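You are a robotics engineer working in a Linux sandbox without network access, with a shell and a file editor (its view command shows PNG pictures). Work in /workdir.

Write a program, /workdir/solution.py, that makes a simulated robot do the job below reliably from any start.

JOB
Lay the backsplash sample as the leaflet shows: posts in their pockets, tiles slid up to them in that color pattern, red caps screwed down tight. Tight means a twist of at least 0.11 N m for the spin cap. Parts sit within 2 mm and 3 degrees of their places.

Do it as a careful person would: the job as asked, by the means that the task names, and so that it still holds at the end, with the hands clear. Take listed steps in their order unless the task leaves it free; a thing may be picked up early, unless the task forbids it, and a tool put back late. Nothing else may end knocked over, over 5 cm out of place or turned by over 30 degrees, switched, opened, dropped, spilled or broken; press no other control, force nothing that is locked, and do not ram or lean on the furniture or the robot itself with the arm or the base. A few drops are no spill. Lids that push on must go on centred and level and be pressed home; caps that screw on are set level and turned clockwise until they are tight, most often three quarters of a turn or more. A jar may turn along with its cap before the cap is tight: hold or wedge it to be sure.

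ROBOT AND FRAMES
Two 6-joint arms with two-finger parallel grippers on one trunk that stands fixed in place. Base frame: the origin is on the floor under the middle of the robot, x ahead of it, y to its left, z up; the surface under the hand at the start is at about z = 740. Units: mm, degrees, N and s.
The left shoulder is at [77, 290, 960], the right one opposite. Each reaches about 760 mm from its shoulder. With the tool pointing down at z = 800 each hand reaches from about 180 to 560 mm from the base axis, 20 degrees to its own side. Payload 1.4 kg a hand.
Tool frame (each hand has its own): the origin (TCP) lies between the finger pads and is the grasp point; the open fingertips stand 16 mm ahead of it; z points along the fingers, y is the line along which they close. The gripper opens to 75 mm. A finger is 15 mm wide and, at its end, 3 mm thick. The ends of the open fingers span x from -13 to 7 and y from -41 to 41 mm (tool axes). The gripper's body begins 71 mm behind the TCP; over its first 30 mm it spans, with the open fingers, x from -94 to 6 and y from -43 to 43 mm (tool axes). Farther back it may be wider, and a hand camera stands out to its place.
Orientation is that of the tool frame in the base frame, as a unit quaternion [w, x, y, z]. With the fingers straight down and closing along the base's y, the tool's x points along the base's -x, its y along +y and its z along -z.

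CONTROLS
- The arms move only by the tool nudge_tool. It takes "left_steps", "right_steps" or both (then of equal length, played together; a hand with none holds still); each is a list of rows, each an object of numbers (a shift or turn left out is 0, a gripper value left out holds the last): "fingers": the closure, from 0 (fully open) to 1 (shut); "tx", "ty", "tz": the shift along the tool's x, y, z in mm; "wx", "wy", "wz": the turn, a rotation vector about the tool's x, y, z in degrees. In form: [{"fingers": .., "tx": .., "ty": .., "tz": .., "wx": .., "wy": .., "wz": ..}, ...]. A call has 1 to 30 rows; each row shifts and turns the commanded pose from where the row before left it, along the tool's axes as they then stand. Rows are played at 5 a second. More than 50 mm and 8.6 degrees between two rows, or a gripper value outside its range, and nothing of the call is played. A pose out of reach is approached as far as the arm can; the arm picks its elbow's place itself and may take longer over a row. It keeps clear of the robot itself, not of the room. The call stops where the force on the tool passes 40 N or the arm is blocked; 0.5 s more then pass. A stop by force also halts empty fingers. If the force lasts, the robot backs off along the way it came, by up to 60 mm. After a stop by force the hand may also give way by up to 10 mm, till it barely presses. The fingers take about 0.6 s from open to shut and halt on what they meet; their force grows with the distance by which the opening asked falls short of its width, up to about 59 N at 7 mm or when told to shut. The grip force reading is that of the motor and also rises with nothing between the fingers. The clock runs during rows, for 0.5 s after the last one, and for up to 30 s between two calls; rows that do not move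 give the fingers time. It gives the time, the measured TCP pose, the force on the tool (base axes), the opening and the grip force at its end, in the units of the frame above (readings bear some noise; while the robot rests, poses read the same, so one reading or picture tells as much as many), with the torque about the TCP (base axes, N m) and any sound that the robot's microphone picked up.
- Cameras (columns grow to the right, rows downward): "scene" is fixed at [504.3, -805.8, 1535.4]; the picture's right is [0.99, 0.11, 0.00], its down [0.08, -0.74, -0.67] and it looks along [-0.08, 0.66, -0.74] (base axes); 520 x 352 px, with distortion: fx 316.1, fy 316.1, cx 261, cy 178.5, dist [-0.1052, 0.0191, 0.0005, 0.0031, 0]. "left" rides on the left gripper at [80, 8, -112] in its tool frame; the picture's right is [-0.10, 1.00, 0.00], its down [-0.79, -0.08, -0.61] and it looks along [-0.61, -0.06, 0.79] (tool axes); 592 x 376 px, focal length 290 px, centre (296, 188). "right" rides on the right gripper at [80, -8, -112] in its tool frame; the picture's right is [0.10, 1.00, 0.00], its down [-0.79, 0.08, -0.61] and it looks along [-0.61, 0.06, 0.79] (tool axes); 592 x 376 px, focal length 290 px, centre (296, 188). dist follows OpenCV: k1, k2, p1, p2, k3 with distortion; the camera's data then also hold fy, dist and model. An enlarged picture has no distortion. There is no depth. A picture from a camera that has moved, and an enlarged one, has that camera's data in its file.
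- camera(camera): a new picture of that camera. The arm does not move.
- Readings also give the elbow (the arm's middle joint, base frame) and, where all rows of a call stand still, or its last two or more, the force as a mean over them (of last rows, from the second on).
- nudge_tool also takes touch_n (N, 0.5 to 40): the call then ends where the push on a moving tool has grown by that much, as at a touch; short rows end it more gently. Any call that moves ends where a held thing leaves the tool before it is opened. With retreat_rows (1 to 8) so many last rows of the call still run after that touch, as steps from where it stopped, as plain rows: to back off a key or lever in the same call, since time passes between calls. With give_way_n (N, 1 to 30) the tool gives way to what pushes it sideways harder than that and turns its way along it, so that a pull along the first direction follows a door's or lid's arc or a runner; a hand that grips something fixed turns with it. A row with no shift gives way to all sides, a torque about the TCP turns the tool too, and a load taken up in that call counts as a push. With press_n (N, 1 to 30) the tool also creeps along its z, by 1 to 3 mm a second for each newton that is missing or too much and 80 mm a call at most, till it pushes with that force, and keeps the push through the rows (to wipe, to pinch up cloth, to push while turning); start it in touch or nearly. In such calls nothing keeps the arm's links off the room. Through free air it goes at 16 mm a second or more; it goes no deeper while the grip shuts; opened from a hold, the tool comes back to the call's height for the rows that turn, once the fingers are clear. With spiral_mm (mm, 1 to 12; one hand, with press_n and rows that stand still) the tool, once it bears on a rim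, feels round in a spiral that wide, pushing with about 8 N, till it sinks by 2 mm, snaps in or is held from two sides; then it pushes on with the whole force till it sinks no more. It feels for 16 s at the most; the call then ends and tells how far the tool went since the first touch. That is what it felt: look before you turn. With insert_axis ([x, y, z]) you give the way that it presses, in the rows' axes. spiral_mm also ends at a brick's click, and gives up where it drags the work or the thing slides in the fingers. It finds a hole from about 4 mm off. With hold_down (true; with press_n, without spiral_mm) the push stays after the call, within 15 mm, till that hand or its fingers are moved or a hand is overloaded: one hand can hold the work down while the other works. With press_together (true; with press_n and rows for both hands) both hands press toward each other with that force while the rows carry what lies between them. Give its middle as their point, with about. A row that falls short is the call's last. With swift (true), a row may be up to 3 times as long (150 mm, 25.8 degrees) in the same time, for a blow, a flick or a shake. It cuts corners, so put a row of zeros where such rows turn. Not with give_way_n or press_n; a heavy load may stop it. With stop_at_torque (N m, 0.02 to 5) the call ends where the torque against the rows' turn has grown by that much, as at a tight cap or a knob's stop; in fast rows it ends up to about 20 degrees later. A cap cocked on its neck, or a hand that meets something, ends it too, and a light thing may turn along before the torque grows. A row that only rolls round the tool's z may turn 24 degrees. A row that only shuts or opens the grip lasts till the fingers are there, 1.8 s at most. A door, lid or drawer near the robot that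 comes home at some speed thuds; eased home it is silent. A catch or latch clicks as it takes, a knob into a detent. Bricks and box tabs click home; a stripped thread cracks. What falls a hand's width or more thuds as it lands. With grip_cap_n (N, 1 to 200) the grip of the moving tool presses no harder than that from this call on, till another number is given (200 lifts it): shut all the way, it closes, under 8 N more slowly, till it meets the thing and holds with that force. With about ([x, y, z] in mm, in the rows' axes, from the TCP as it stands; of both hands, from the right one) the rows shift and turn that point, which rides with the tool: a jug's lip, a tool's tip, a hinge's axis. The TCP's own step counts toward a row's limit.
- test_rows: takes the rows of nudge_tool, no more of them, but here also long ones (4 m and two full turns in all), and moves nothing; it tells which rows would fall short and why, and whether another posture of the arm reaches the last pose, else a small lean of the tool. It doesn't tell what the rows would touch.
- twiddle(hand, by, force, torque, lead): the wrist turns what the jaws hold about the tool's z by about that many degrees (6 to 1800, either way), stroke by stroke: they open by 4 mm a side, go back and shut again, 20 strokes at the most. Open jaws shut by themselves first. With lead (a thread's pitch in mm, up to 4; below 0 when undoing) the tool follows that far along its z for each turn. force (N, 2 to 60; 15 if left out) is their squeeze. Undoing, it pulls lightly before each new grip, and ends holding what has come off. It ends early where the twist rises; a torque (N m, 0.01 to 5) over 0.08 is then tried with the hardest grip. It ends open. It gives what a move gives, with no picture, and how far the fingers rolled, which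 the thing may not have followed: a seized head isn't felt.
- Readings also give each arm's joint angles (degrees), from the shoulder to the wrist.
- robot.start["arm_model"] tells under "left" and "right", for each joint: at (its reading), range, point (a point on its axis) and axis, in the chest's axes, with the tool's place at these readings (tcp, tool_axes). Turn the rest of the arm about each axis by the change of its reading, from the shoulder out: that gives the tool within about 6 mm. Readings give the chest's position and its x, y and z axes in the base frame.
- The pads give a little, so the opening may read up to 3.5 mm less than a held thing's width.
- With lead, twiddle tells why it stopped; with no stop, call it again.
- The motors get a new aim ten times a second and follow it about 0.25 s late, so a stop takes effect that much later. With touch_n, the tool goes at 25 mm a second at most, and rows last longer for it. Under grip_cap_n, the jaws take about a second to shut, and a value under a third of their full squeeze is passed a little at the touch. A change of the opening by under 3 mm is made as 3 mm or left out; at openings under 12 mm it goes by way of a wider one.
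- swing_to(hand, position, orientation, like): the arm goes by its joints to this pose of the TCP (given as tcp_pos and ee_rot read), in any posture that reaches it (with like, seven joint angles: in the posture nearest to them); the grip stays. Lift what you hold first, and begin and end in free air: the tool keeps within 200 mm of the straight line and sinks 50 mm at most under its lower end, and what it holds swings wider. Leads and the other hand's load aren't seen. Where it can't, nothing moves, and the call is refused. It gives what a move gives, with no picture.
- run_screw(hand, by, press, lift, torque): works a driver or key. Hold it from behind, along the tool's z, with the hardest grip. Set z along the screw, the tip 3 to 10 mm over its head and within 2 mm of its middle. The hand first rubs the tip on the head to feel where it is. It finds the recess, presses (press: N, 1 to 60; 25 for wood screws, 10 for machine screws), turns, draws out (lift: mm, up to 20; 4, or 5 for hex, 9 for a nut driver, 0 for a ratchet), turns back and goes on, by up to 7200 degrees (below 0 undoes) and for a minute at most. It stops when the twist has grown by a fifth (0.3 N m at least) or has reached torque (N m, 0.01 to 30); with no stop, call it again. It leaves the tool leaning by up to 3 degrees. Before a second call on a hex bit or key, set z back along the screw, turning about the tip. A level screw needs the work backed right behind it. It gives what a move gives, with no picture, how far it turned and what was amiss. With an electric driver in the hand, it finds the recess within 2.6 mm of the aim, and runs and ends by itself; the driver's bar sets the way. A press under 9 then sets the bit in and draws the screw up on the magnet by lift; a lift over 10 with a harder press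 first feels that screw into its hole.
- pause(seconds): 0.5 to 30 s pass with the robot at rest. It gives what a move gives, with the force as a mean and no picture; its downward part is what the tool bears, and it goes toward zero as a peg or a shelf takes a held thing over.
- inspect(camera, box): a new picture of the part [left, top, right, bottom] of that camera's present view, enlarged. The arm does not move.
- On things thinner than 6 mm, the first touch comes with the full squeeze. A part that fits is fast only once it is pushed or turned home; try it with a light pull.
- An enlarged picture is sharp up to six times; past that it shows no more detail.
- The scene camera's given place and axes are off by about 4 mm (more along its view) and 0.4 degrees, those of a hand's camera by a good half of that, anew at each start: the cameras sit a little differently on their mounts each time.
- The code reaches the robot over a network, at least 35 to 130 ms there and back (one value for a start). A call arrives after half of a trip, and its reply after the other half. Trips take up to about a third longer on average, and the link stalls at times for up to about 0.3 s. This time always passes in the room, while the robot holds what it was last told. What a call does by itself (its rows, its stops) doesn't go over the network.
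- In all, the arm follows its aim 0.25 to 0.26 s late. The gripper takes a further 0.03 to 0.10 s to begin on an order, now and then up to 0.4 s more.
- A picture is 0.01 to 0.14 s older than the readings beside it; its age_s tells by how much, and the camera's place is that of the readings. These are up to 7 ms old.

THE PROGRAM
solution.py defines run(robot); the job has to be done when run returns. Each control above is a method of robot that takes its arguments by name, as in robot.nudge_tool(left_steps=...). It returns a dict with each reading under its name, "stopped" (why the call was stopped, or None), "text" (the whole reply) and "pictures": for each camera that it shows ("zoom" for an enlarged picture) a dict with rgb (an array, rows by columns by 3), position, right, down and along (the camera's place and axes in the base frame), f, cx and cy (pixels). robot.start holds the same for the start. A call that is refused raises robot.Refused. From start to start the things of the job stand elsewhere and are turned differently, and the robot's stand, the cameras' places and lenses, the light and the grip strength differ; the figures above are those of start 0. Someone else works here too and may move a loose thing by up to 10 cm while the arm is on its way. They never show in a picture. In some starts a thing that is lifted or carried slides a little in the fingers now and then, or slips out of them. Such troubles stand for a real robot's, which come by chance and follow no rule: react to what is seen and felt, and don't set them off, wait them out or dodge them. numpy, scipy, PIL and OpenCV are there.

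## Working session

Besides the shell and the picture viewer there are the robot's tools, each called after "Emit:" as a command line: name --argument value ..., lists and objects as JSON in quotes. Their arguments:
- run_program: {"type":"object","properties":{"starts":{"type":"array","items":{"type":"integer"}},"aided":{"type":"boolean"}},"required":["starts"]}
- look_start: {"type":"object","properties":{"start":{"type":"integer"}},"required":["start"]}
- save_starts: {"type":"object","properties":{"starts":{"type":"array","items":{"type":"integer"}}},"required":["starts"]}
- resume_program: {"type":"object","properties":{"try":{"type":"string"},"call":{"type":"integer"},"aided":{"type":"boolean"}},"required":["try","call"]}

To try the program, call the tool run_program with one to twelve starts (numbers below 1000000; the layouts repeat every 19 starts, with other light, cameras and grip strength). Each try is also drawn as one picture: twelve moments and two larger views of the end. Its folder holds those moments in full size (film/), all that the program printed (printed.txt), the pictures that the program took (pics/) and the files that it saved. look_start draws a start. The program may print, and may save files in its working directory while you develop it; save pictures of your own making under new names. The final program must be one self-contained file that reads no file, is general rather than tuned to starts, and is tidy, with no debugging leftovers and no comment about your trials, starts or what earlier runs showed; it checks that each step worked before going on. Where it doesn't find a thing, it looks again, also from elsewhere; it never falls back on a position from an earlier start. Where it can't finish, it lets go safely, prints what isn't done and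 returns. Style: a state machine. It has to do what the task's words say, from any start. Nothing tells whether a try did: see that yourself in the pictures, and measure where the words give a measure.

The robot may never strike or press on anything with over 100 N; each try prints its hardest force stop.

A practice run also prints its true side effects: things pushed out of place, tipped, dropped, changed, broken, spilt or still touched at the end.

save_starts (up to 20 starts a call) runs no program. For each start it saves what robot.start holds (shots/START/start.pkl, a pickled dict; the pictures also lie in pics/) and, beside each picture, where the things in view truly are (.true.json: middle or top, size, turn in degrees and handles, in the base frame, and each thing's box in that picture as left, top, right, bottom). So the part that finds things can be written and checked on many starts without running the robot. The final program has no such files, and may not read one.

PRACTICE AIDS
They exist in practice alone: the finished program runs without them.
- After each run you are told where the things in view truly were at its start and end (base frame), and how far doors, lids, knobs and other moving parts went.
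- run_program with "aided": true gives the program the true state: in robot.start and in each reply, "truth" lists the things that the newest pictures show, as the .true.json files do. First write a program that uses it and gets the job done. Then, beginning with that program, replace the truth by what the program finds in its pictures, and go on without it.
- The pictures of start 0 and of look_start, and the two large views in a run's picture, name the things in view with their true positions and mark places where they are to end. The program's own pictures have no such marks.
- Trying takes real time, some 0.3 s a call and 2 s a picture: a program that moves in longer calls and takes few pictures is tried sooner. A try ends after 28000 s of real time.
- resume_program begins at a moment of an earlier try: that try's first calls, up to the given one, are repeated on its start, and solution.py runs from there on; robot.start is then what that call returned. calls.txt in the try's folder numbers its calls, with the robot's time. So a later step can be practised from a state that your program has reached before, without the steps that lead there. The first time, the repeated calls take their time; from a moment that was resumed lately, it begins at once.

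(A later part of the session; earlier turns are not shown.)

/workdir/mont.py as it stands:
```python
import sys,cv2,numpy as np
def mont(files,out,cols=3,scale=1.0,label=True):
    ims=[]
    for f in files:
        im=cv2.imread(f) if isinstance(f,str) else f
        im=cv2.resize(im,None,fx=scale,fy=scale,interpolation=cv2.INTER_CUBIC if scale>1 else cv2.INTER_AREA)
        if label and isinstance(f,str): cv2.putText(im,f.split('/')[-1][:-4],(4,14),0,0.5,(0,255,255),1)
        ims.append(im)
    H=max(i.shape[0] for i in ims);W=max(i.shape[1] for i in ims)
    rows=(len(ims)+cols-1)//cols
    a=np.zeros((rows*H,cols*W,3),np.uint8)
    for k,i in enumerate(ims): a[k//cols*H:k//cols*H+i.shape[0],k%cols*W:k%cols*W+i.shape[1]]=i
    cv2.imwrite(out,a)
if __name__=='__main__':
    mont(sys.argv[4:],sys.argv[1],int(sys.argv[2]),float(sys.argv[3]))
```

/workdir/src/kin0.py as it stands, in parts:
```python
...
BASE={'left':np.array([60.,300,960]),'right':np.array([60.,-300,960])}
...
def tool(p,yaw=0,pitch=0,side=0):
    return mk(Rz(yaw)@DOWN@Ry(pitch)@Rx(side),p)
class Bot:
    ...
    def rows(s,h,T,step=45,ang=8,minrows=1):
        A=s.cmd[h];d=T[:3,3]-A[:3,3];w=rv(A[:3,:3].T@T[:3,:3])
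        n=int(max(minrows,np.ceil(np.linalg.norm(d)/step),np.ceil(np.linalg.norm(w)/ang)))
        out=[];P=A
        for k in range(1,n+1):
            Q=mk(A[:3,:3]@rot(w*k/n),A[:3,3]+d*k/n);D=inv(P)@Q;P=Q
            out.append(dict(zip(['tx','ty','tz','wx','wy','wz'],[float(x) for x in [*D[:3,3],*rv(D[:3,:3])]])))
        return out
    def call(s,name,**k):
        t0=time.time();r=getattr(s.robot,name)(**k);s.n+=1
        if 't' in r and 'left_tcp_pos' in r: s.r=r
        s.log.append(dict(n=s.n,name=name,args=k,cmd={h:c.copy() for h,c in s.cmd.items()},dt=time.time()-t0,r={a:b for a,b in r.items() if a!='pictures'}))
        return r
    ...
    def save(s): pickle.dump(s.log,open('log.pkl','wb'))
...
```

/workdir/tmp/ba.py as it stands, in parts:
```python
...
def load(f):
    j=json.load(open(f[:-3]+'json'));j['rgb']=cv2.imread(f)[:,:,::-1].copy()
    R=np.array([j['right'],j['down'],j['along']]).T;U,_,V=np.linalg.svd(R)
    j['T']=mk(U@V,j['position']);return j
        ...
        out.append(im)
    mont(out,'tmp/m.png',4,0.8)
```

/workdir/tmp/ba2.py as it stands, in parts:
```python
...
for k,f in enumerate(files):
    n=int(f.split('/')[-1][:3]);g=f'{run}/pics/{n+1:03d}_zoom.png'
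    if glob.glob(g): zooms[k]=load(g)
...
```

```bash
cd /workdir; cat runs/008_start0/printed.txt
```

```text
0 [ 0.07  0.12 -0.12  0.12  0.12  0.12] [ 0.03 -0.41 -0.17  0.79  0.4  -0.38] [-1.7, -1.3, -0.5]
1 [ 0.14  0.24 -0.24  0.24  0.24  0.24] [-0.   -0.49 -0.08  0.67  0.52 -0.35] [-2.0, -1.7, -0.4]
2 [ 0.21  0.36 -0.36  0.36  0.36  0.36] [ 0.01 -0.44 -0.03  0.56  0.52  0.22] [-1.8, -1.2, 0.5]
3 [ 0.28  0.48 -0.48  0.48  0.48  0.48] [-0.09 -0.26 -0.09  0.67  0.61  0.31] [-3.6, -2.0, 1.1]
4 [ 0.35  0.6  -0.6   0.6   0.6   0.6 ] [ 0.1  -0.15 -0.12  0.58  0.5   0.28] [-1.1, -0.8, -0.3]
5 [ 0.42  0.72 -0.72  0.72  0.72  0.72] [ 0.08  0.16 -0.47  0.86  0.59  0.29] [-1.4, -0.8, 0.0]
6 [ 0.49  0.84 -0.84  0.84  0.84  0.84] [ 0.24  0.35 -0.59  0.91  0.58  0.55] [-0.9, -1.9, 0.2]
7 [ 0.56  0.96 -0.96  0.96  0.96  0.96] [ 0.39  0.37 -0.6   0.9   0.58  0.56] [-1.8, -1.7, 0.4]
8 [ 0.63  1.08 -1.08  1.08  1.08  1.08] [ 0.61  0.35 -0.63  0.84  0.59  0.5 ] [-0.3, -0.4, 0.9]
9 [ 0.7  1.2 -1.2  1.2  1.2  1.2] [ 0.56  0.37 -0.6   0.8   0.82  0.64] [-2.5, -1.3, 0.4]
10 [ 0.77  1.32 -1.32  1.32  1.32  1.32] [ 0.67  0.86 -0.84  1.25  0.87  1.01] [-2.3, -1.0, 0.7]
11 [ 0.84  1.44 -1.44  1.44  1.44  1.44] [ 0.64  0.85 -0.82  1.14  1.11  1.04] [-1.3, -1.6, -0.5]
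12 [ 0.91  1.56 -1.56  1.56  1.56  1.56] [ 0.66  0.86 -0.8   1.12  1.11  1.02] [-1.7, -1.8, 0.4]
13 [ 0.98  1.68 -1.68  1.68  1.68  1.68] [ 0.79  0.93 -1.    1.37  1.21  1.31] [-3.1, -3.2, 0.2]
14 [ 1.05  1.8  -1.8   1.8   1.8   1.8 ] [ 0.9   1.1  -1.17  1.49  1.31  1.36] [-3.1, -1.9, 1.0]
15 [ 1.12  1.92 -1.92  1.92  1.92  1.92] [ 0.99  1.28 -1.33  1.49  1.43  1.35] [-1.9, -0.7, 0.0]
16 [ 1.05  1.8  -1.8   1.8   1.8   1.8 ] [ 0.95  1.26 -1.31  1.48  1.43  1.56] [-1.5, -0.4, -0.1]
17 [ 0.98  1.68 -1.68  1.68  1.68  1.68] [ 0.9   1.29 -1.41  1.67  1.41  1.6 ] [-2.4, -1.4, 1.0]
18 [ 0.91  1.56 -1.56  1.56  1.56  1.56] [ 0.92  1.32 -1.48  1.6   1.43  1.58] [-0.5, -1.4, 0.2]
19 [ 0.84  1.44 -1.44  1.44  1.44  1.44] [ 0.87  1.27 -1.42  1.59  1.42  1.64] [-0.5, -1.9, 1.2]
20 [ 0.77  1.32 -1.32  1.32  1.32  1.32] [ 0.8   1.32 -1.41  1.52  1.43  1.45] [0.0, 0.1, 0.3]
21 [ 0.7  1.2 -1.2  1.2  1.2  1.2] [ 0.71  1.32 -1.39  1.5   1.42  1.47] [-0.9, -0.6, 0.4]
22 [ 0.63  1.08 -1.08  1.08  1.08  1.08] [ 0.67  1.22 -1.28  1.03  1.35  1.43] [1.1, 1.1, -0.4]
23 [ 0.56  0.96 -0.96  0.96  0.96  0.96] [ 0.63  1.18 -1.24  1.03  1.35  1.47] [-0.2, -0.2, -0.4]
24 [ 0.49  0.84 -0.84  0.84  0.84  0.84] [ 0.6   1.23 -1.16  0.88  1.13  1.33] [2.3, 1.3, 1.7]
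25 [ 0.42  0.72 -0.72  0.72  0.72  0.72] [ 0.49  1.15 -0.8   0.71  1.12  1.12] [1.9, 1.2, 0.3]
26 [ 0.35  0.6  -0.6   0.6   0.6   0.6 ] [ 0.34  1.27 -0.95  0.85  1.1   1.18] [-0.1, 1.7, -0.3]
27 [ 0.28  0.48 -0.48  0.48  0.48  0.48] [ 0.44  1.21 -0.75  0.56  0.66  0.51] [2.2, 1.9, -1.0]
28 [ 0.21  0.36 -0.36  0.36  0.36  0.36] [ 0.4   1.18 -0.71  0.54  0.66  0.55] [1.8, 0.7, -0.4]
29 [ 0.14  0.24 -0.24  0.24  0.24  0.24] [ 0.35  1.16 -0.66  0.41  0.68  0.43] [2.3, 1.1, -1.1]
30 [ 0.07  0.12 -0.12  0.12  0.12  0.12] [ 0.18  0.96 -0.6   0.43  0.68  0.51] [2.3, 1.6, 0.1]
31 [0. 0. 0. 0. 0. 0.] [ 0.13  0.83 -0.41  0.22  0.35  0.41] [4.0, 3.1, -0.9]
32 [-0.07 -0.12  0.12 -0.12 -0.12 -0.12] [ 0.12  0.64  0.03 -0.03  0.24  0.42] [2.0, 1.6, -1.3]
33 [-0.14 -0.24  0.24 -0.24 -0.24 -0.24] [-0.06  0.65  0.02 -0.02  0.35  0.18] [1.1, 1.3, -0.8]
34 [-0.21 -0.36  0.36 -0.36 -0.36 -0.36] [-0.06  0.51  0.11 -0.1   0.25  0.02] [1.5, -0.2, -0.9]
35 [-0.28 -0.48  0.48 -0.48 -0.48 -0.48] [-0.15  0.22  0.28 -0.45  0.18  0.21] [2.5, 1.4, -0.7]
36 [-0.35 -0.6   0.6  -0.6  -0.6  -0.6 ] [-0.12  0.2   0.28 -0.45 -0.28 -0.33] [1.2, 0.7, -0.7]
37 [-0.42 -0.72  0.72 -0.72 -0.72 -0.72] [-0.23  0.18  0.28 -0.44 -0.28 -0.38] [2.1, 1.2, 0.1]
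38 [-0.42 -0.72  0.72 -0.72 -0.72 -0.72] [-0.23  0.19  0.29 -0.46 -0.28 -0.38] [1.9, 1.7, -0.6]
39 [-0.42 -0.72  0.72 -0.72 -0.72 -0.72] [-0.23  0.19  0.29 -0.46 -0.28 -0.38] [1.2, 2.0, -0.7]
40 [-0.42 -0.72  0.72 -0.72 -0.72 -0.72] [-0.23  0.19  0.29 -0.46 -0.28 -0.38] [1.4, 1.8, -0.8]
41 [-0.42 -0.72  0.72 -0.72 -0.72 -0.72] [-0.24  0.17  0.3  -0.45 -0.28 -0.36] [1.6, 1.7, -0.4]
42 [-0.42 -0.72  0.72 -0.72 -0.72 -0.72] [-0.24  0.17  0.3  -0.45 -0.28 -0.36] [2.0, 1.8, -0.8]
43 [-0.42 -0.72  0.72 -0.72 -0.72 -0.72] [-0.24  0.17  0.3  -0.45 -0.28 -0.36] [1.9, 1.3, -0.1]
[0, 0, -4] [ 366.18 -158.26  780.27] [ 369.8 -156.   785.1] [-0.03  0.49  0.64 -0.36  0.1   0.3 ] [-0.5, 0.2, 1.9] [-0.02, 0.02, -0.03]
[0, 0, -4] [ 366.18 -158.26  776.27] [ 369.3 -156.9  780.8] [ 0.05  0.52  0.49 -0.35  0.1   0.29] [0.5, 1.1, 1.2] [0.0, 0.04, -0.03]
[0, 0, -4] [ 366.18 -158.26  772.27] [ 369.7 -156.4  777.6] [-0.04  0.54  0.66 -0.55  0.22  0.31] [0.2, 1.6, 1.3] [0.0, 0.03, -0.01]
[0, 0, -4] [ 366.18 -158.26  768.27] [ 369.8 -156.5  773. ] [ 0.03  0.56  0.5  -0.29  0.09  0.24] [0.2, 0.3, 1.1] [0.02, 0.04, 0.0]
[0, 0, -4] [ 366.18 -158.26  764.27] [ 369.5 -156.2  771.2] [-0.03  0.9   0.55 -0.68  0.1   0.3 ] [-0.4, -0.2, 3.5] [0.01, 0.05, -0.02]
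[0, 0, -4] [ 366.18 -158.26  760.27] [ 369.3 -155.8  770.9] [-0.1   1.43  0.69 -1.36  0.1   0.37] [0.2, -0.6, 5.9] [0.02, 0.1, 0.02]
[0, 0, -4] [ 366.18 -158.26  756.27] [ 369.4 -155.9  770.8] [-0.08  2.    0.82 -2.06  0.1   0.35] [-0.7, -0.8, 8.1] [0.05, 0.06, 0.01]
[0, 0, -4] [ 366.18 -158.26  752.27] [ 369.7 -156.4  770.5] [-0.04  2.46  1.07 -2.86  0.22  0.37] [-1.1, 0.2, 11.0] [0.06, 0.1, 0.0]
[0, 0, -4] [ 366.18 -158.26  748.27] [ 369.7 -156.4  770.3] [-0.04  3.04  1.15 -3.53  0.22  0.31] [-2.4, -0.5, 12.1] [0.04, 0.08, 0.0]
[0, 0, -4] [ 366.18 -158.26  744.27] [ 369.8 -156.6  770. ] [-0.05  3.6   1.22 -4.15  0.33  0.39] [-3.8, -0.1, 15.3] [0.05, 0.12, -0.01]
[4, 0, 0] [ 370.18 -158.26  744.27] [ 370.3 -157.2  770. ] [-0.26  3.66  0.94 -4.51  0.38  0.7 ] [-4.6, -0.6, 14.8] [0.15, 0.0, -0.03]
[4, 0, 0] [ 374.18 -158.26  744.27] [ 370.6 -157.2  770. ] [-0.57  3.7   0.68 -4.87  0.44  1.02] [-4.4, 0.0, 15.4] [0.16, -0.02, -0.01]
[4, 0, 0] [ 378.18 -158.26  744.27] [ 371.  -157.2  770.2] [-0.83  3.59  0.73 -5.63  0.39  1.2 ] [-4.7, -0.2, 16.1] [0.12, -0.03, -0.02]
[4, 0, 0] [ 382.18 -158.26  744.27] [ 371.4 -157.2  770.3] [-1.08  3.45  0.79 -6.37  0.35  1.47] [-6.2, 0.2, 14.9] [0.14, -0.03, -0.02]
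[-4, 0, 0] [ 378.18 -158.26  744.27] [ 371.3 -157.1  770.5] [-0.79  3.02  1.74 -6.76  0.34  1.27] [-1.7, 1.4, 15.2] [0.09, 0.06, -0.01]
[-4, 0, 0] [ 374.18 -158.26  744.27] [ 371.  -157.1  770.4] [-0.54  3.07  1.82 -6.18  0.39  0.91] [-0.5, 2.7, 15.7] [0.16, 0.08, 0.01]
[-4, 0, 0] [ 370.18 -158.26  744.27] [ 370.6 -157.   770.4] [-0.29  3.12  1.92 -5.63  0.44  0.75] [-0.2, 1.8, 16.6] [0.13, 0.08, -0.03]
[-4, 0, 0] [ 366.18 -158.26  744.27] [ 370.  -156.7  770.1] [-0.04  3.15  1.96 -5.02  0.38  0.39] [0.6, 1.7, 17.2] [0.17, 0.11, 0.01]
[-4, 0, 0] [ 362.18 -158.26  744.27] [ 369.5 -156.3  770.1] [ 0.04  3.11  2.16 -4.56  0.68  0.22] [0.1, 1.4, 17.0] [0.09, 0.13, -0.02]
[-4, 0, 0] [ 358.18 -158.26  744.27] [ 368.8 -155.5  770.1] [-0.07  3.12  2.19 -3.88  1.32  0.32] [0.7, 1.1, 16.1] [0.03, 0.14, -0.02]
[0, 4, 0] [ 358.18 -154.26  744.27] [ 368.5 -154.8  770.2] [ 0.23  3.45  1.55 -3.54  1.55 -0.15] [0.1, -0.7, 13.3] [0.08, 0.09, -0.02]
[0, 4, 0] [ 358.18 -150.26  744.27] [ 368.1 -154.   770.3] [ 0.26  3.64  1.   -3.26  2.37 -0.19] [-2.7, -2.2, 14.4] [0.1, 0.07, 0.03]
[0, 4, 0] [ 358.18 -146.26  744.27] [ 368.2 -153.6  770.4] [ 0.48  3.55  0.96 -3.56  2.98 -0.4 ] [-3.1, -3.2, 14.7] [0.13, -0.04, 0.02]
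[0, 4, 0] [ 358.18 -142.26  744.27] [ 368.5 -153.3  770.7] [ 0.78  3.57  0.81 -3.75  3.46 -0.68] [-1.4, -2.9, 14.1] [0.17, 0.0, 0.05]
[0, -4, 0] [ 358.18 -146.26  744.27] [ 368.6 -153.5  770.7] [ 0.29  3.23  1.47 -4.09  3.46 -0.2 ] [-0.8, -1.6, 13.8] [0.13, 0.0, -0.02]
[0, -4, 0] [ 358.18 -150.26  744.27] [ 369.1 -154.7  770.7] [-0.08  3.01  1.92 -4.19  3.57  0.26] [1.0, 0.1, 14.5] [0.04, 0.04, -0.01]
[0, -4, 0] [ 358.18 -154.26  744.27] [ 369.4 -155.5  770.7] [-0.42  2.99  2.09 -4.    3.43  0.59] [0.6, 1.1, 15.0] [0.05, -0.01, -0.05]
[0, -4, 0] [ 358.18 -158.26  744.27] [ 369.4 -156.4  770.4] [-0.54  3.02  2.18 -3.81  2.71  0.6 ] [-0.1, 1.8, 15.6] [0.1, -0.01, -0.05]
[0, -4, 0] [ 358.18 -162.26  744.27] [ 369.4 -156.9  770.3] [-0.74  3.2   2.07 -3.34  2.09  0.8 ] [0.9, 2.5, 16.4] [0.03, 0.06, -0.06]
[0, -4, 0] [ 358.18 -166.26  744.27] [ 369.4 -157.3  770.1] [-1.02  3.18  2.23 -3.17  1.59  1.08] [-0.5, 5.0, 16.5] [-0.1, 0.12, -0.07]
[0, 0, 4] [ 358.18 -166.26  748.27] [ 369.3 -157.3  770.4] [-0.93  2.61  2.16 -2.55  1.36  0.99] [0.7, 3.2, 13.1] [-0.03, 0.1, -0.03]
[0, 0, 4] [ 358.18 -166.26  752.27] [ 369.4 -157.5  770.6] [-0.8   2.05  2.05 -1.88  1.12  0.71] [1.1, 3.4, 11.5] [-0.09, 0.12, -0.06]
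[0, 0, 4] [ 358.18 -166.26  756.27] [ 369.5 -157.7  770.8] [-0.55  1.55  1.87 -1.13  0.65  0.53] [1.3, 4.2, 9.2] [-0.03, 0.06, -0.06]
[0, 0, 4] [ 358.18 -166.26  760.27] [ 369.5 -157.7  771.1] [-0.55  0.99  1.75 -0.44  0.65  0.53] [1.7, 3.1, 6.4] [-0.01, 0.03, -0.02]
[0, 0, 4] [ 358.18 -166.26  764.27] [ 369.4 -158.   771.3] [-0.48  0.47  1.53  0.29  0.53  0.3 ] [2.1, 3.4, 4.0] [-0.06, 0.06, -0.03]
[0, 0, 4] [ 358.18 -166.26  768.27] [ 368.9 -158.   771.6] [-0.48 -0.08  1.4   0.85  0.42  0.21] [4.5, 2.9, 1.5] [-0.02, 0.0, -0.05]
[0, 0, 4] [ 358.18 -166.26  772.27] [ 363.9 -161.5  771.8] [-0.45 -0.42  0.69  0.87  0.51  0.2 ] [2.1, 2.0, 0.0] [0.03, -0.07, 0.01]
[0, 0, 4] [ 358.18 -166.26  776.27] [ 359.9 -164.7  772.5] [-0.27 -0.94  0.47  0.46  0.39  0.14] [1.0, 0.7, -1.0] [0.01, -0.06, -0.02]
```

```bash
cd /workdir; cat > tmp/fing.py <<'EOF'
from ba import *
D='runs/007_start0/pics/'
out=[]
for n in ['031_right','040_right']:
    im=cv2.imread(D+n+'.png');im=(255*(im/255.)**.55).astype(np.uint8)[120:376,60:520];im=cv2.resize(im,None,fx=3.5,fy=3.5,interpolation=cv2.INTER_CUBIC)
    for x in range(60,520,20): cv2.line(im,(int((x-60)*3.5),0),(int((x-60)*3.5),896),(0,255,0),1);cv2.putText(im,str(x),(int((x-60)*3.5),12),0,.45,(0,0,255),1)
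    for y in range(120,376,20): cv2.line(im,(0,int((y-120)*3.5)),(1610,int((y-120)*3.5)),(0,255,0),1);cv2.putText(im,str(y),(0,int((y-120)*3.5)),0,.45,(0,0,255),1)
    out.append(im[:720])
cv2.imwrite('tmp/m.png',np.vstack(out))
out=[]
for n,g in [('032',75.1),('035',53.1),('038',29.9),('041',8.1),('045',0),('048',74.8)]:
    j=load(D+n+'_zoom.png');m=(cv2.GaussianBlur(j['rgb'].mean(2),(0,0),.8)<62).astype(np.uint8)
    k,lab,st,_=cv2.connectedComponentsWithStats(m)
    tips=[]
    for i in range(1,k):
        if st[i,4]>3000:
            ys,xs=np.nonzero(lab==i);y=ys.min();tips.append((xs[ys<=y+3].mean()+.5,y))
    tips.sort();print(g,[((u-j['cx'])/j['f']*289.7+296,(v-j['cy'])/j['f']*289.7+188) for u,v in tips],j['f'],j['cx'],j['cy'])
    if len(tips)==2: out.append((g,[np.array([(u-j['cx'])/j['f'],(v-j['cy'])/j['f'],1]) for u,v in tips]))
Rc=np.array([[.098,.995,0],[-.788,.077,-.611],[-.608,.06,.791]]).T;pc=np.array([79.4,-8.7,-112.1])
def F(x):
    r=[]
    for g,t in out:
        for s,k in ((-1,0),(1,1)):
            c=Rc.T@(np.array([x[0],x[1]+s*(g/2+x[3]),x[2]])-pc);r+=list((c[:2]/c[2]-t[k][:2])*290)
    return r
o=least_squares(F,[0,0,16,1]);print(o.x,o.fun)
EOF
python3 tmp/fing.py
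```

```text
75.1 [(np.float64(220.38043442361567), np.float64(145.0131733594515)), (np.float64(282.4090583327055), np.float64(119.83112144955926)), (np.float64(289.7027364718592), np.float64(179.41682174338882)), (np.float64(373.3904750244858), np.float64(158.13621449559255))] 816.8 298.8 192.2
53.1 [(np.float64(242.65983549995548), np.float64(146.78655729676788)), (np.float64(289.4603056957734), np.float64(179.7714985308521)), (np.float64(352.28063808176444), np.float64(156.3628305582762))] 816.8 298.8 192.2
29.9 [(np.float64(265.3519847099793), np.float64(148.20526444662096)), (np.float64(281.31515797561553), np.float64(119.83112144955926)), (np.float64(330.2972453476983), np.float64(153.8800930460333))] 816.8 298.8 192.2
8.1 [(np.float64(287.2988710908138), np.float64(150.3333251714006))] 816.8 298.8 192.2
0 [(np.float64(298.03613429211055), np.float64(151.04267874632714))] 816.8 298.8 192.2
74.8 [(np.float64(220.55505691455053), np.float64(145.0131733594515)), (np.float64(287.95909801403235), np.float64(179.41682174338882)), (np.float64(373.1301271698585), np.float64(158.13621449559255))] 816.8 298.8 192.2
[ 0.  0. 16.  1.] []
```

View /workdir/tmp/m.png

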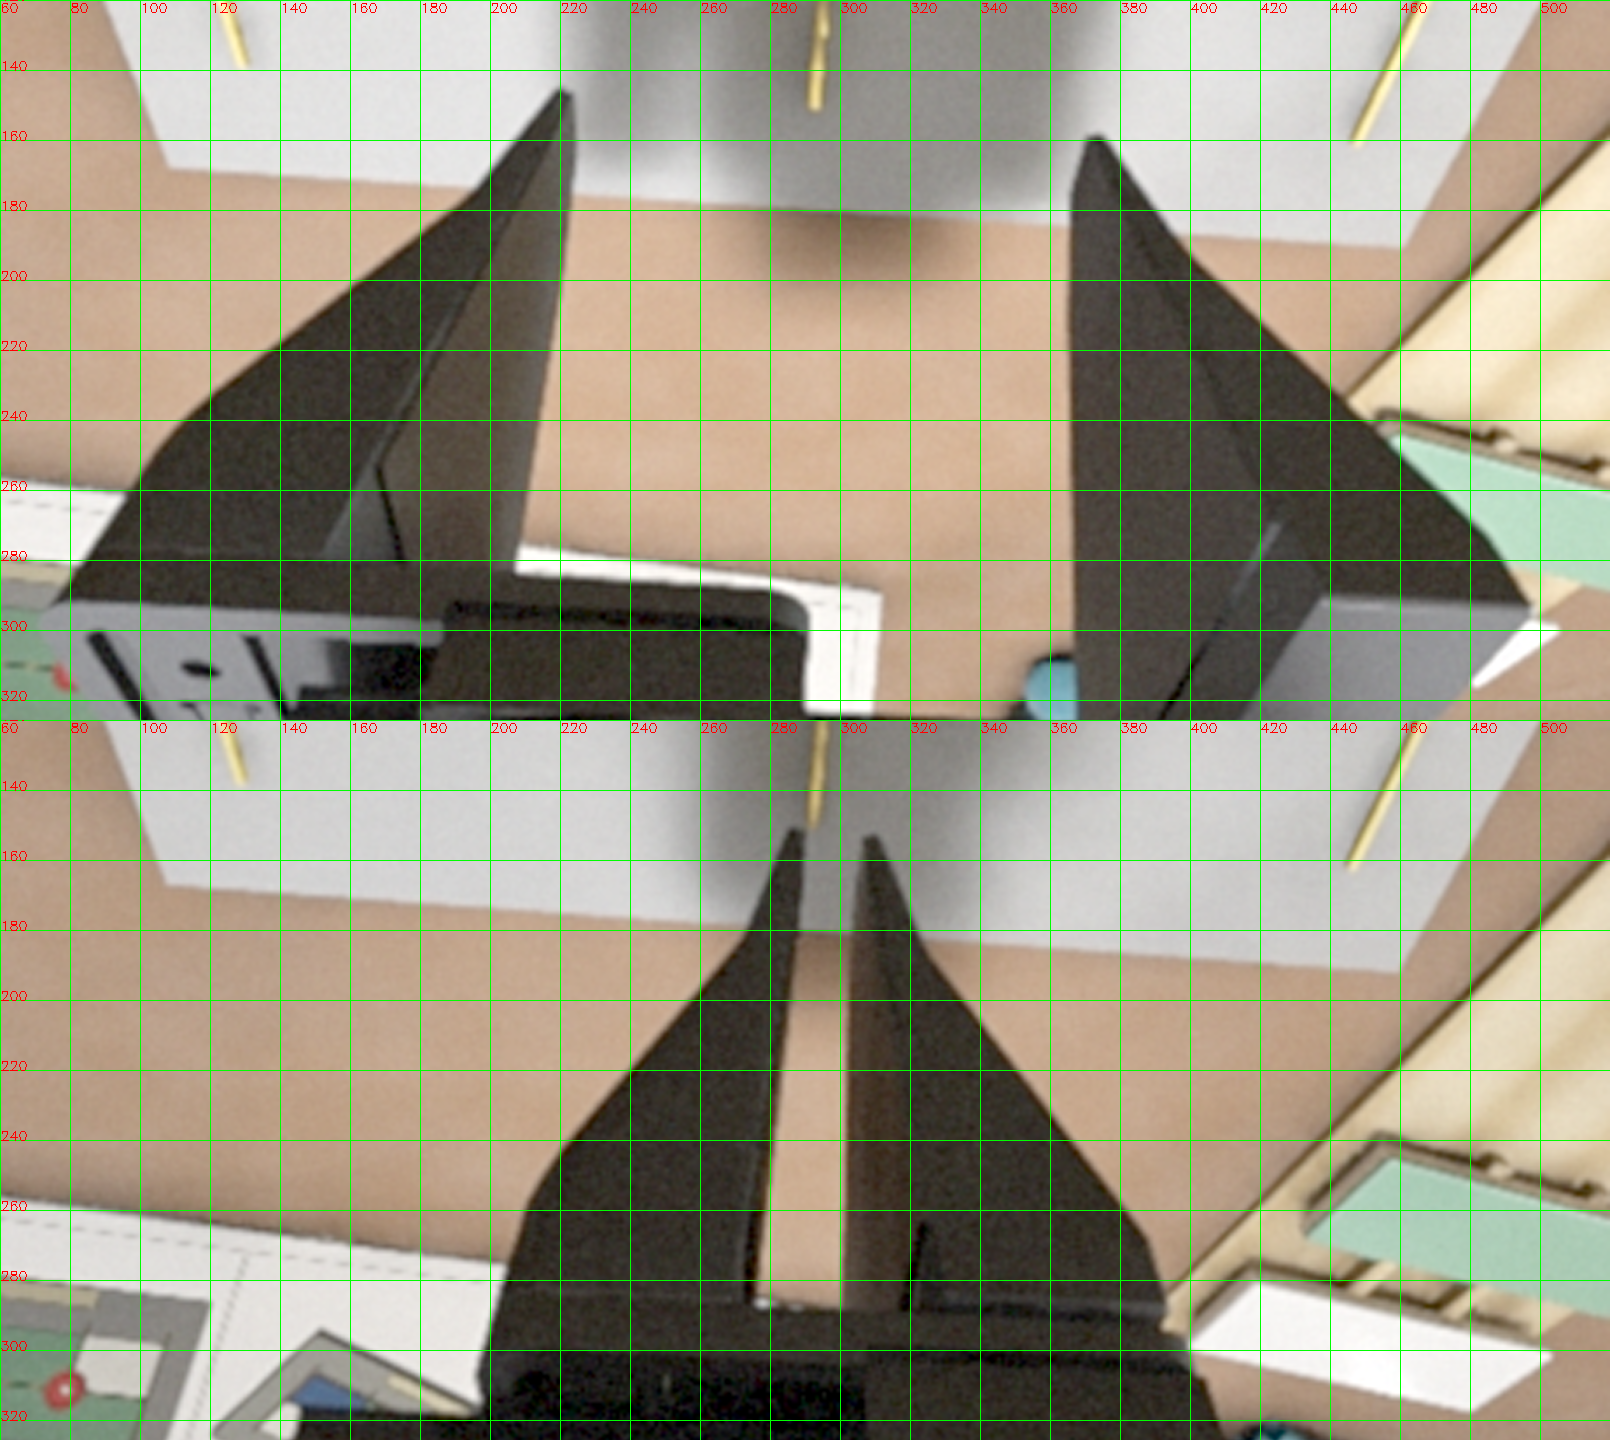

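```bash
cd /workdir; cat > tmp/fing2.py <<'EOF'
from ba import *
Rc=np.array([[.098,.995,0],[-.788,.077,-.611],[-.608,.06,.791]]).T;pc=np.array([79.4,-8.7,-112.1])
def pr(P):
    c=Rc.T@(np.array(P)-pc);return c[:2]/c[2]*289.7+[296,188]
def tri(obs):
    o=least_squares(lambda x:np.concatenate([pr([x[0],x[3]+s*(g/2+x[1]),x[2]])-uv for s,g,uv in obs]+[[x[3]*.02]]),[0,0,0,0]);return o.x,o.fun
print('tip',*tri([(-1,75.1,(220.4,145)),(-1,53.1,(242.7,146.8)),(-1,29.9,(265.35,148.2)),(-1,8.1,(287.3,150.3)),(1,75.1,(373.4,158.1)),(1,53.1,(352.3,156.4)),(1,29.9,(330.3,153.9))]))
print('knee',*tri([(-1,75.1,(194,177)),(-1,8.1,(271,182)),(1,75.1,(400,194)),(1,8.1,(325,188))]))
print('outer2',*tri([(-1,75.1,(108,244)),(-1,8.1,(213,254)),(1,75.1,(484,274)),(1,8.1,(388,269))]))
print('base L',*tri([(-1,75.1,(76,292)),(-1,8.1,(197,306))]))
print('base R',*tri([(1,75.1,(497,293)),(1,8.1,(393,288))]))
print('inner front',*tri([(-1,75.1,(167,255)),(-1,8.1,(274,265)),(1,75.1,(425,270)),(1,8.1,(324,264))]))
for uv,s in [((224,170),-1),((207,283),-1),((366,178),1),((367,320),1),((366,250),1)]:
    o=least_squares(lambda x:pr([x[0],s*37.55,x[1]])-uv,[0,0]);print('back',uv,o.x)
# tips across starts
out=[]
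for s in range(19):
    d=pickle.load(open(f'shots/{s}/start.pkl','rb'))
    for h,x0,x1 in (('right',221,373),('left',217,372)):
        im=d['pictures'][h]['rgb'];out.append(cv2.resize(np.hstack([im[135:180,x0-15:x0+15],im[135:180,x1-15:x1+15]]),None,fx=3,fy=3,interpolation=cv2.INTER_CUBIC)[:,:,::-1])
mont(out,'tmp/m.png',8,1)
EOF
python3 tmp/fing2.py
```

```text
tip [ 4.47  1.57 16.07 -0.23] [ 0.04 -0.18 -0.16 -0.1   0.27  0.46 -0.18  0.19 -0.02 -0.28  0.16 -0.35 -0.1   0.25 -0.  ]
knee [  3.08   7.9  -10.65   0.  ] [-0.54  0.13  0.45  1.21 -0.52 -0.8   0.6  -0.57  0.  ]
outer2 [  2.16  25.23 -50.61   1.16] [-0.79  4.25  0.49  0.88 -0.47 -2.27  0.79 -3.18  0.02]
base L [  0.21  25.35 -66.23  -0.02] [-0.2   3.76  0.2  -3.86 -0.  ]
base R [  4.08  24.63 -60.29  -0.  ] [-0.03  0.51  0.03 -0.5  -0.  ]
inner front [  3.98   3.96 -53.41  -0.21] [-0.13  0.45  0.29 -2.92 -0.2   1.36  0.04  1.15 -0.  ]
back (224, 170) [-8.16 12.45]
back (207, 283) [-37.93 -34.65]
back (366, 178) [-7.2  14.19]
back (367, 320) [-49.2  -42.09]
back (366, 250) [-30.49 -15.65]
```

View /workdir/tmp/m.png

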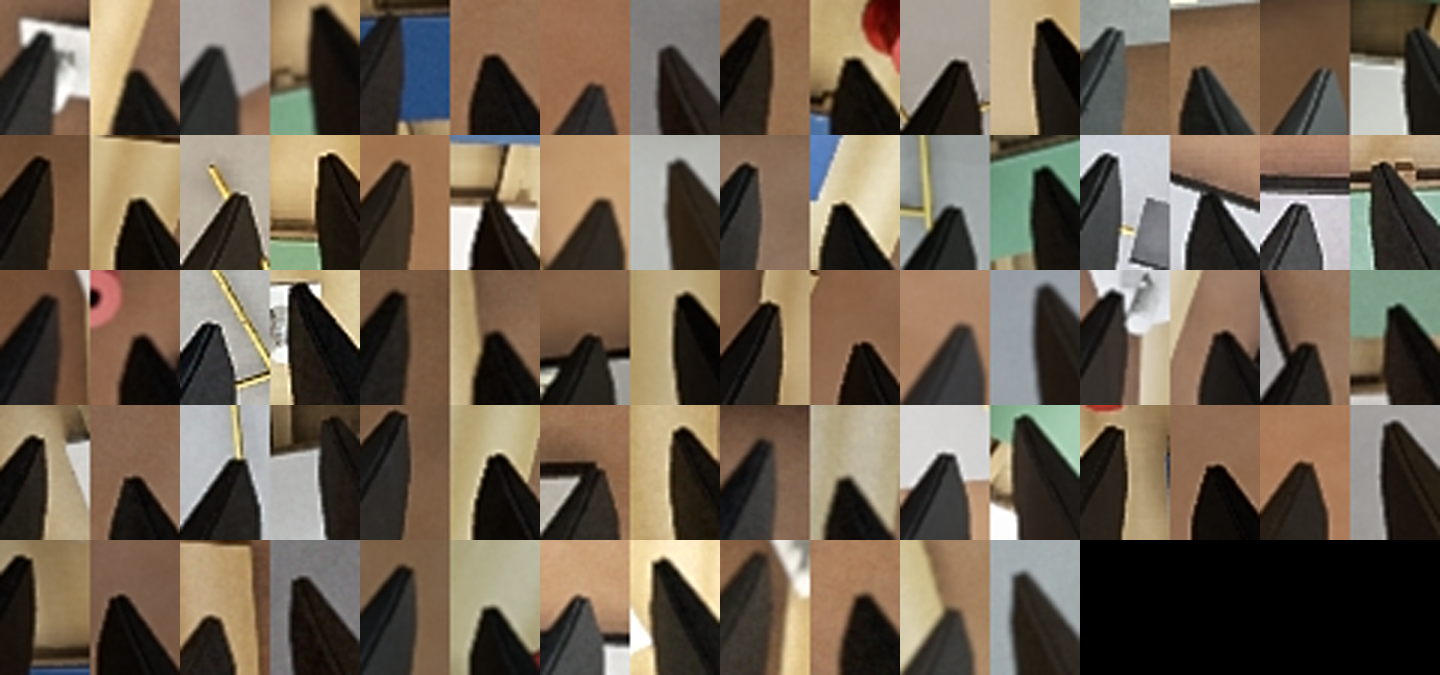

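```bash
cd /workdir; cat > src/e4.py <<'EOF'
def both(b,L,R,fingers=None):
    n=max(len(b.rows('left',L)),len(b.rows('right',R)))
    l=b.rows('left',L,minrows=n)+[{'tx':0.}];r=b.rows('right',R,minrows=n)+[{'tx':0.}]
    if fingers is not None: l[0]['fingers']=fingers;r[0]['fingers']=fingers
    b.cmd={'left':L,'right':R}
    o=b.call('nudge_tool',left_steps=l,right_steps=r)
    if o['stopped']: print(o['stopped'])
def run(robot):
    b=Bot(robot)
    pickle.dump({k:v for k,v in robot.start.items() if k!='pictures'},open('start.pkl','wb'))
    for L,R in [((290,380,960,0,5),(290,-520,960,0,5)),((290,200,960,0,5),(290,-350,960,0,5)),((290,30,960,0,5),(290,-190,960,0,5)),((420,100,960,-15,-5),(430,-150,960,10,-5)),((440,300,960,0,-5),(430,-450,960,-10,-5))]:
        both(b,tool(L[:3],*L[3:]),tool(R[:3],*R[3:]),1.)
        for h in BASE: b.call('camera',camera=h)
    lf=[t for l in b.log if 'truth' in l['r'] for t in l['r']['truth'] if 'leaflet' in t['name']]
    if lf:
        p=robot.start['pictures']['scene'];d=np.array(lf[0]['centre'])-p['position']
        u=p['cx']+p['f']*(d@p['right'])/(d@p['along']);v=p['cy']+p['f']*(d@p['down'])/(d@p['along'])
        b.call('inspect',camera='scene',box=[int(max(u-75,0)),int(max(v-60,0)),int(min(u+75,520)),int(v+70)])
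    b.save()
EOF
cat src/kin0.py src/e4.py > solution.py
```

```text
(no output)
```

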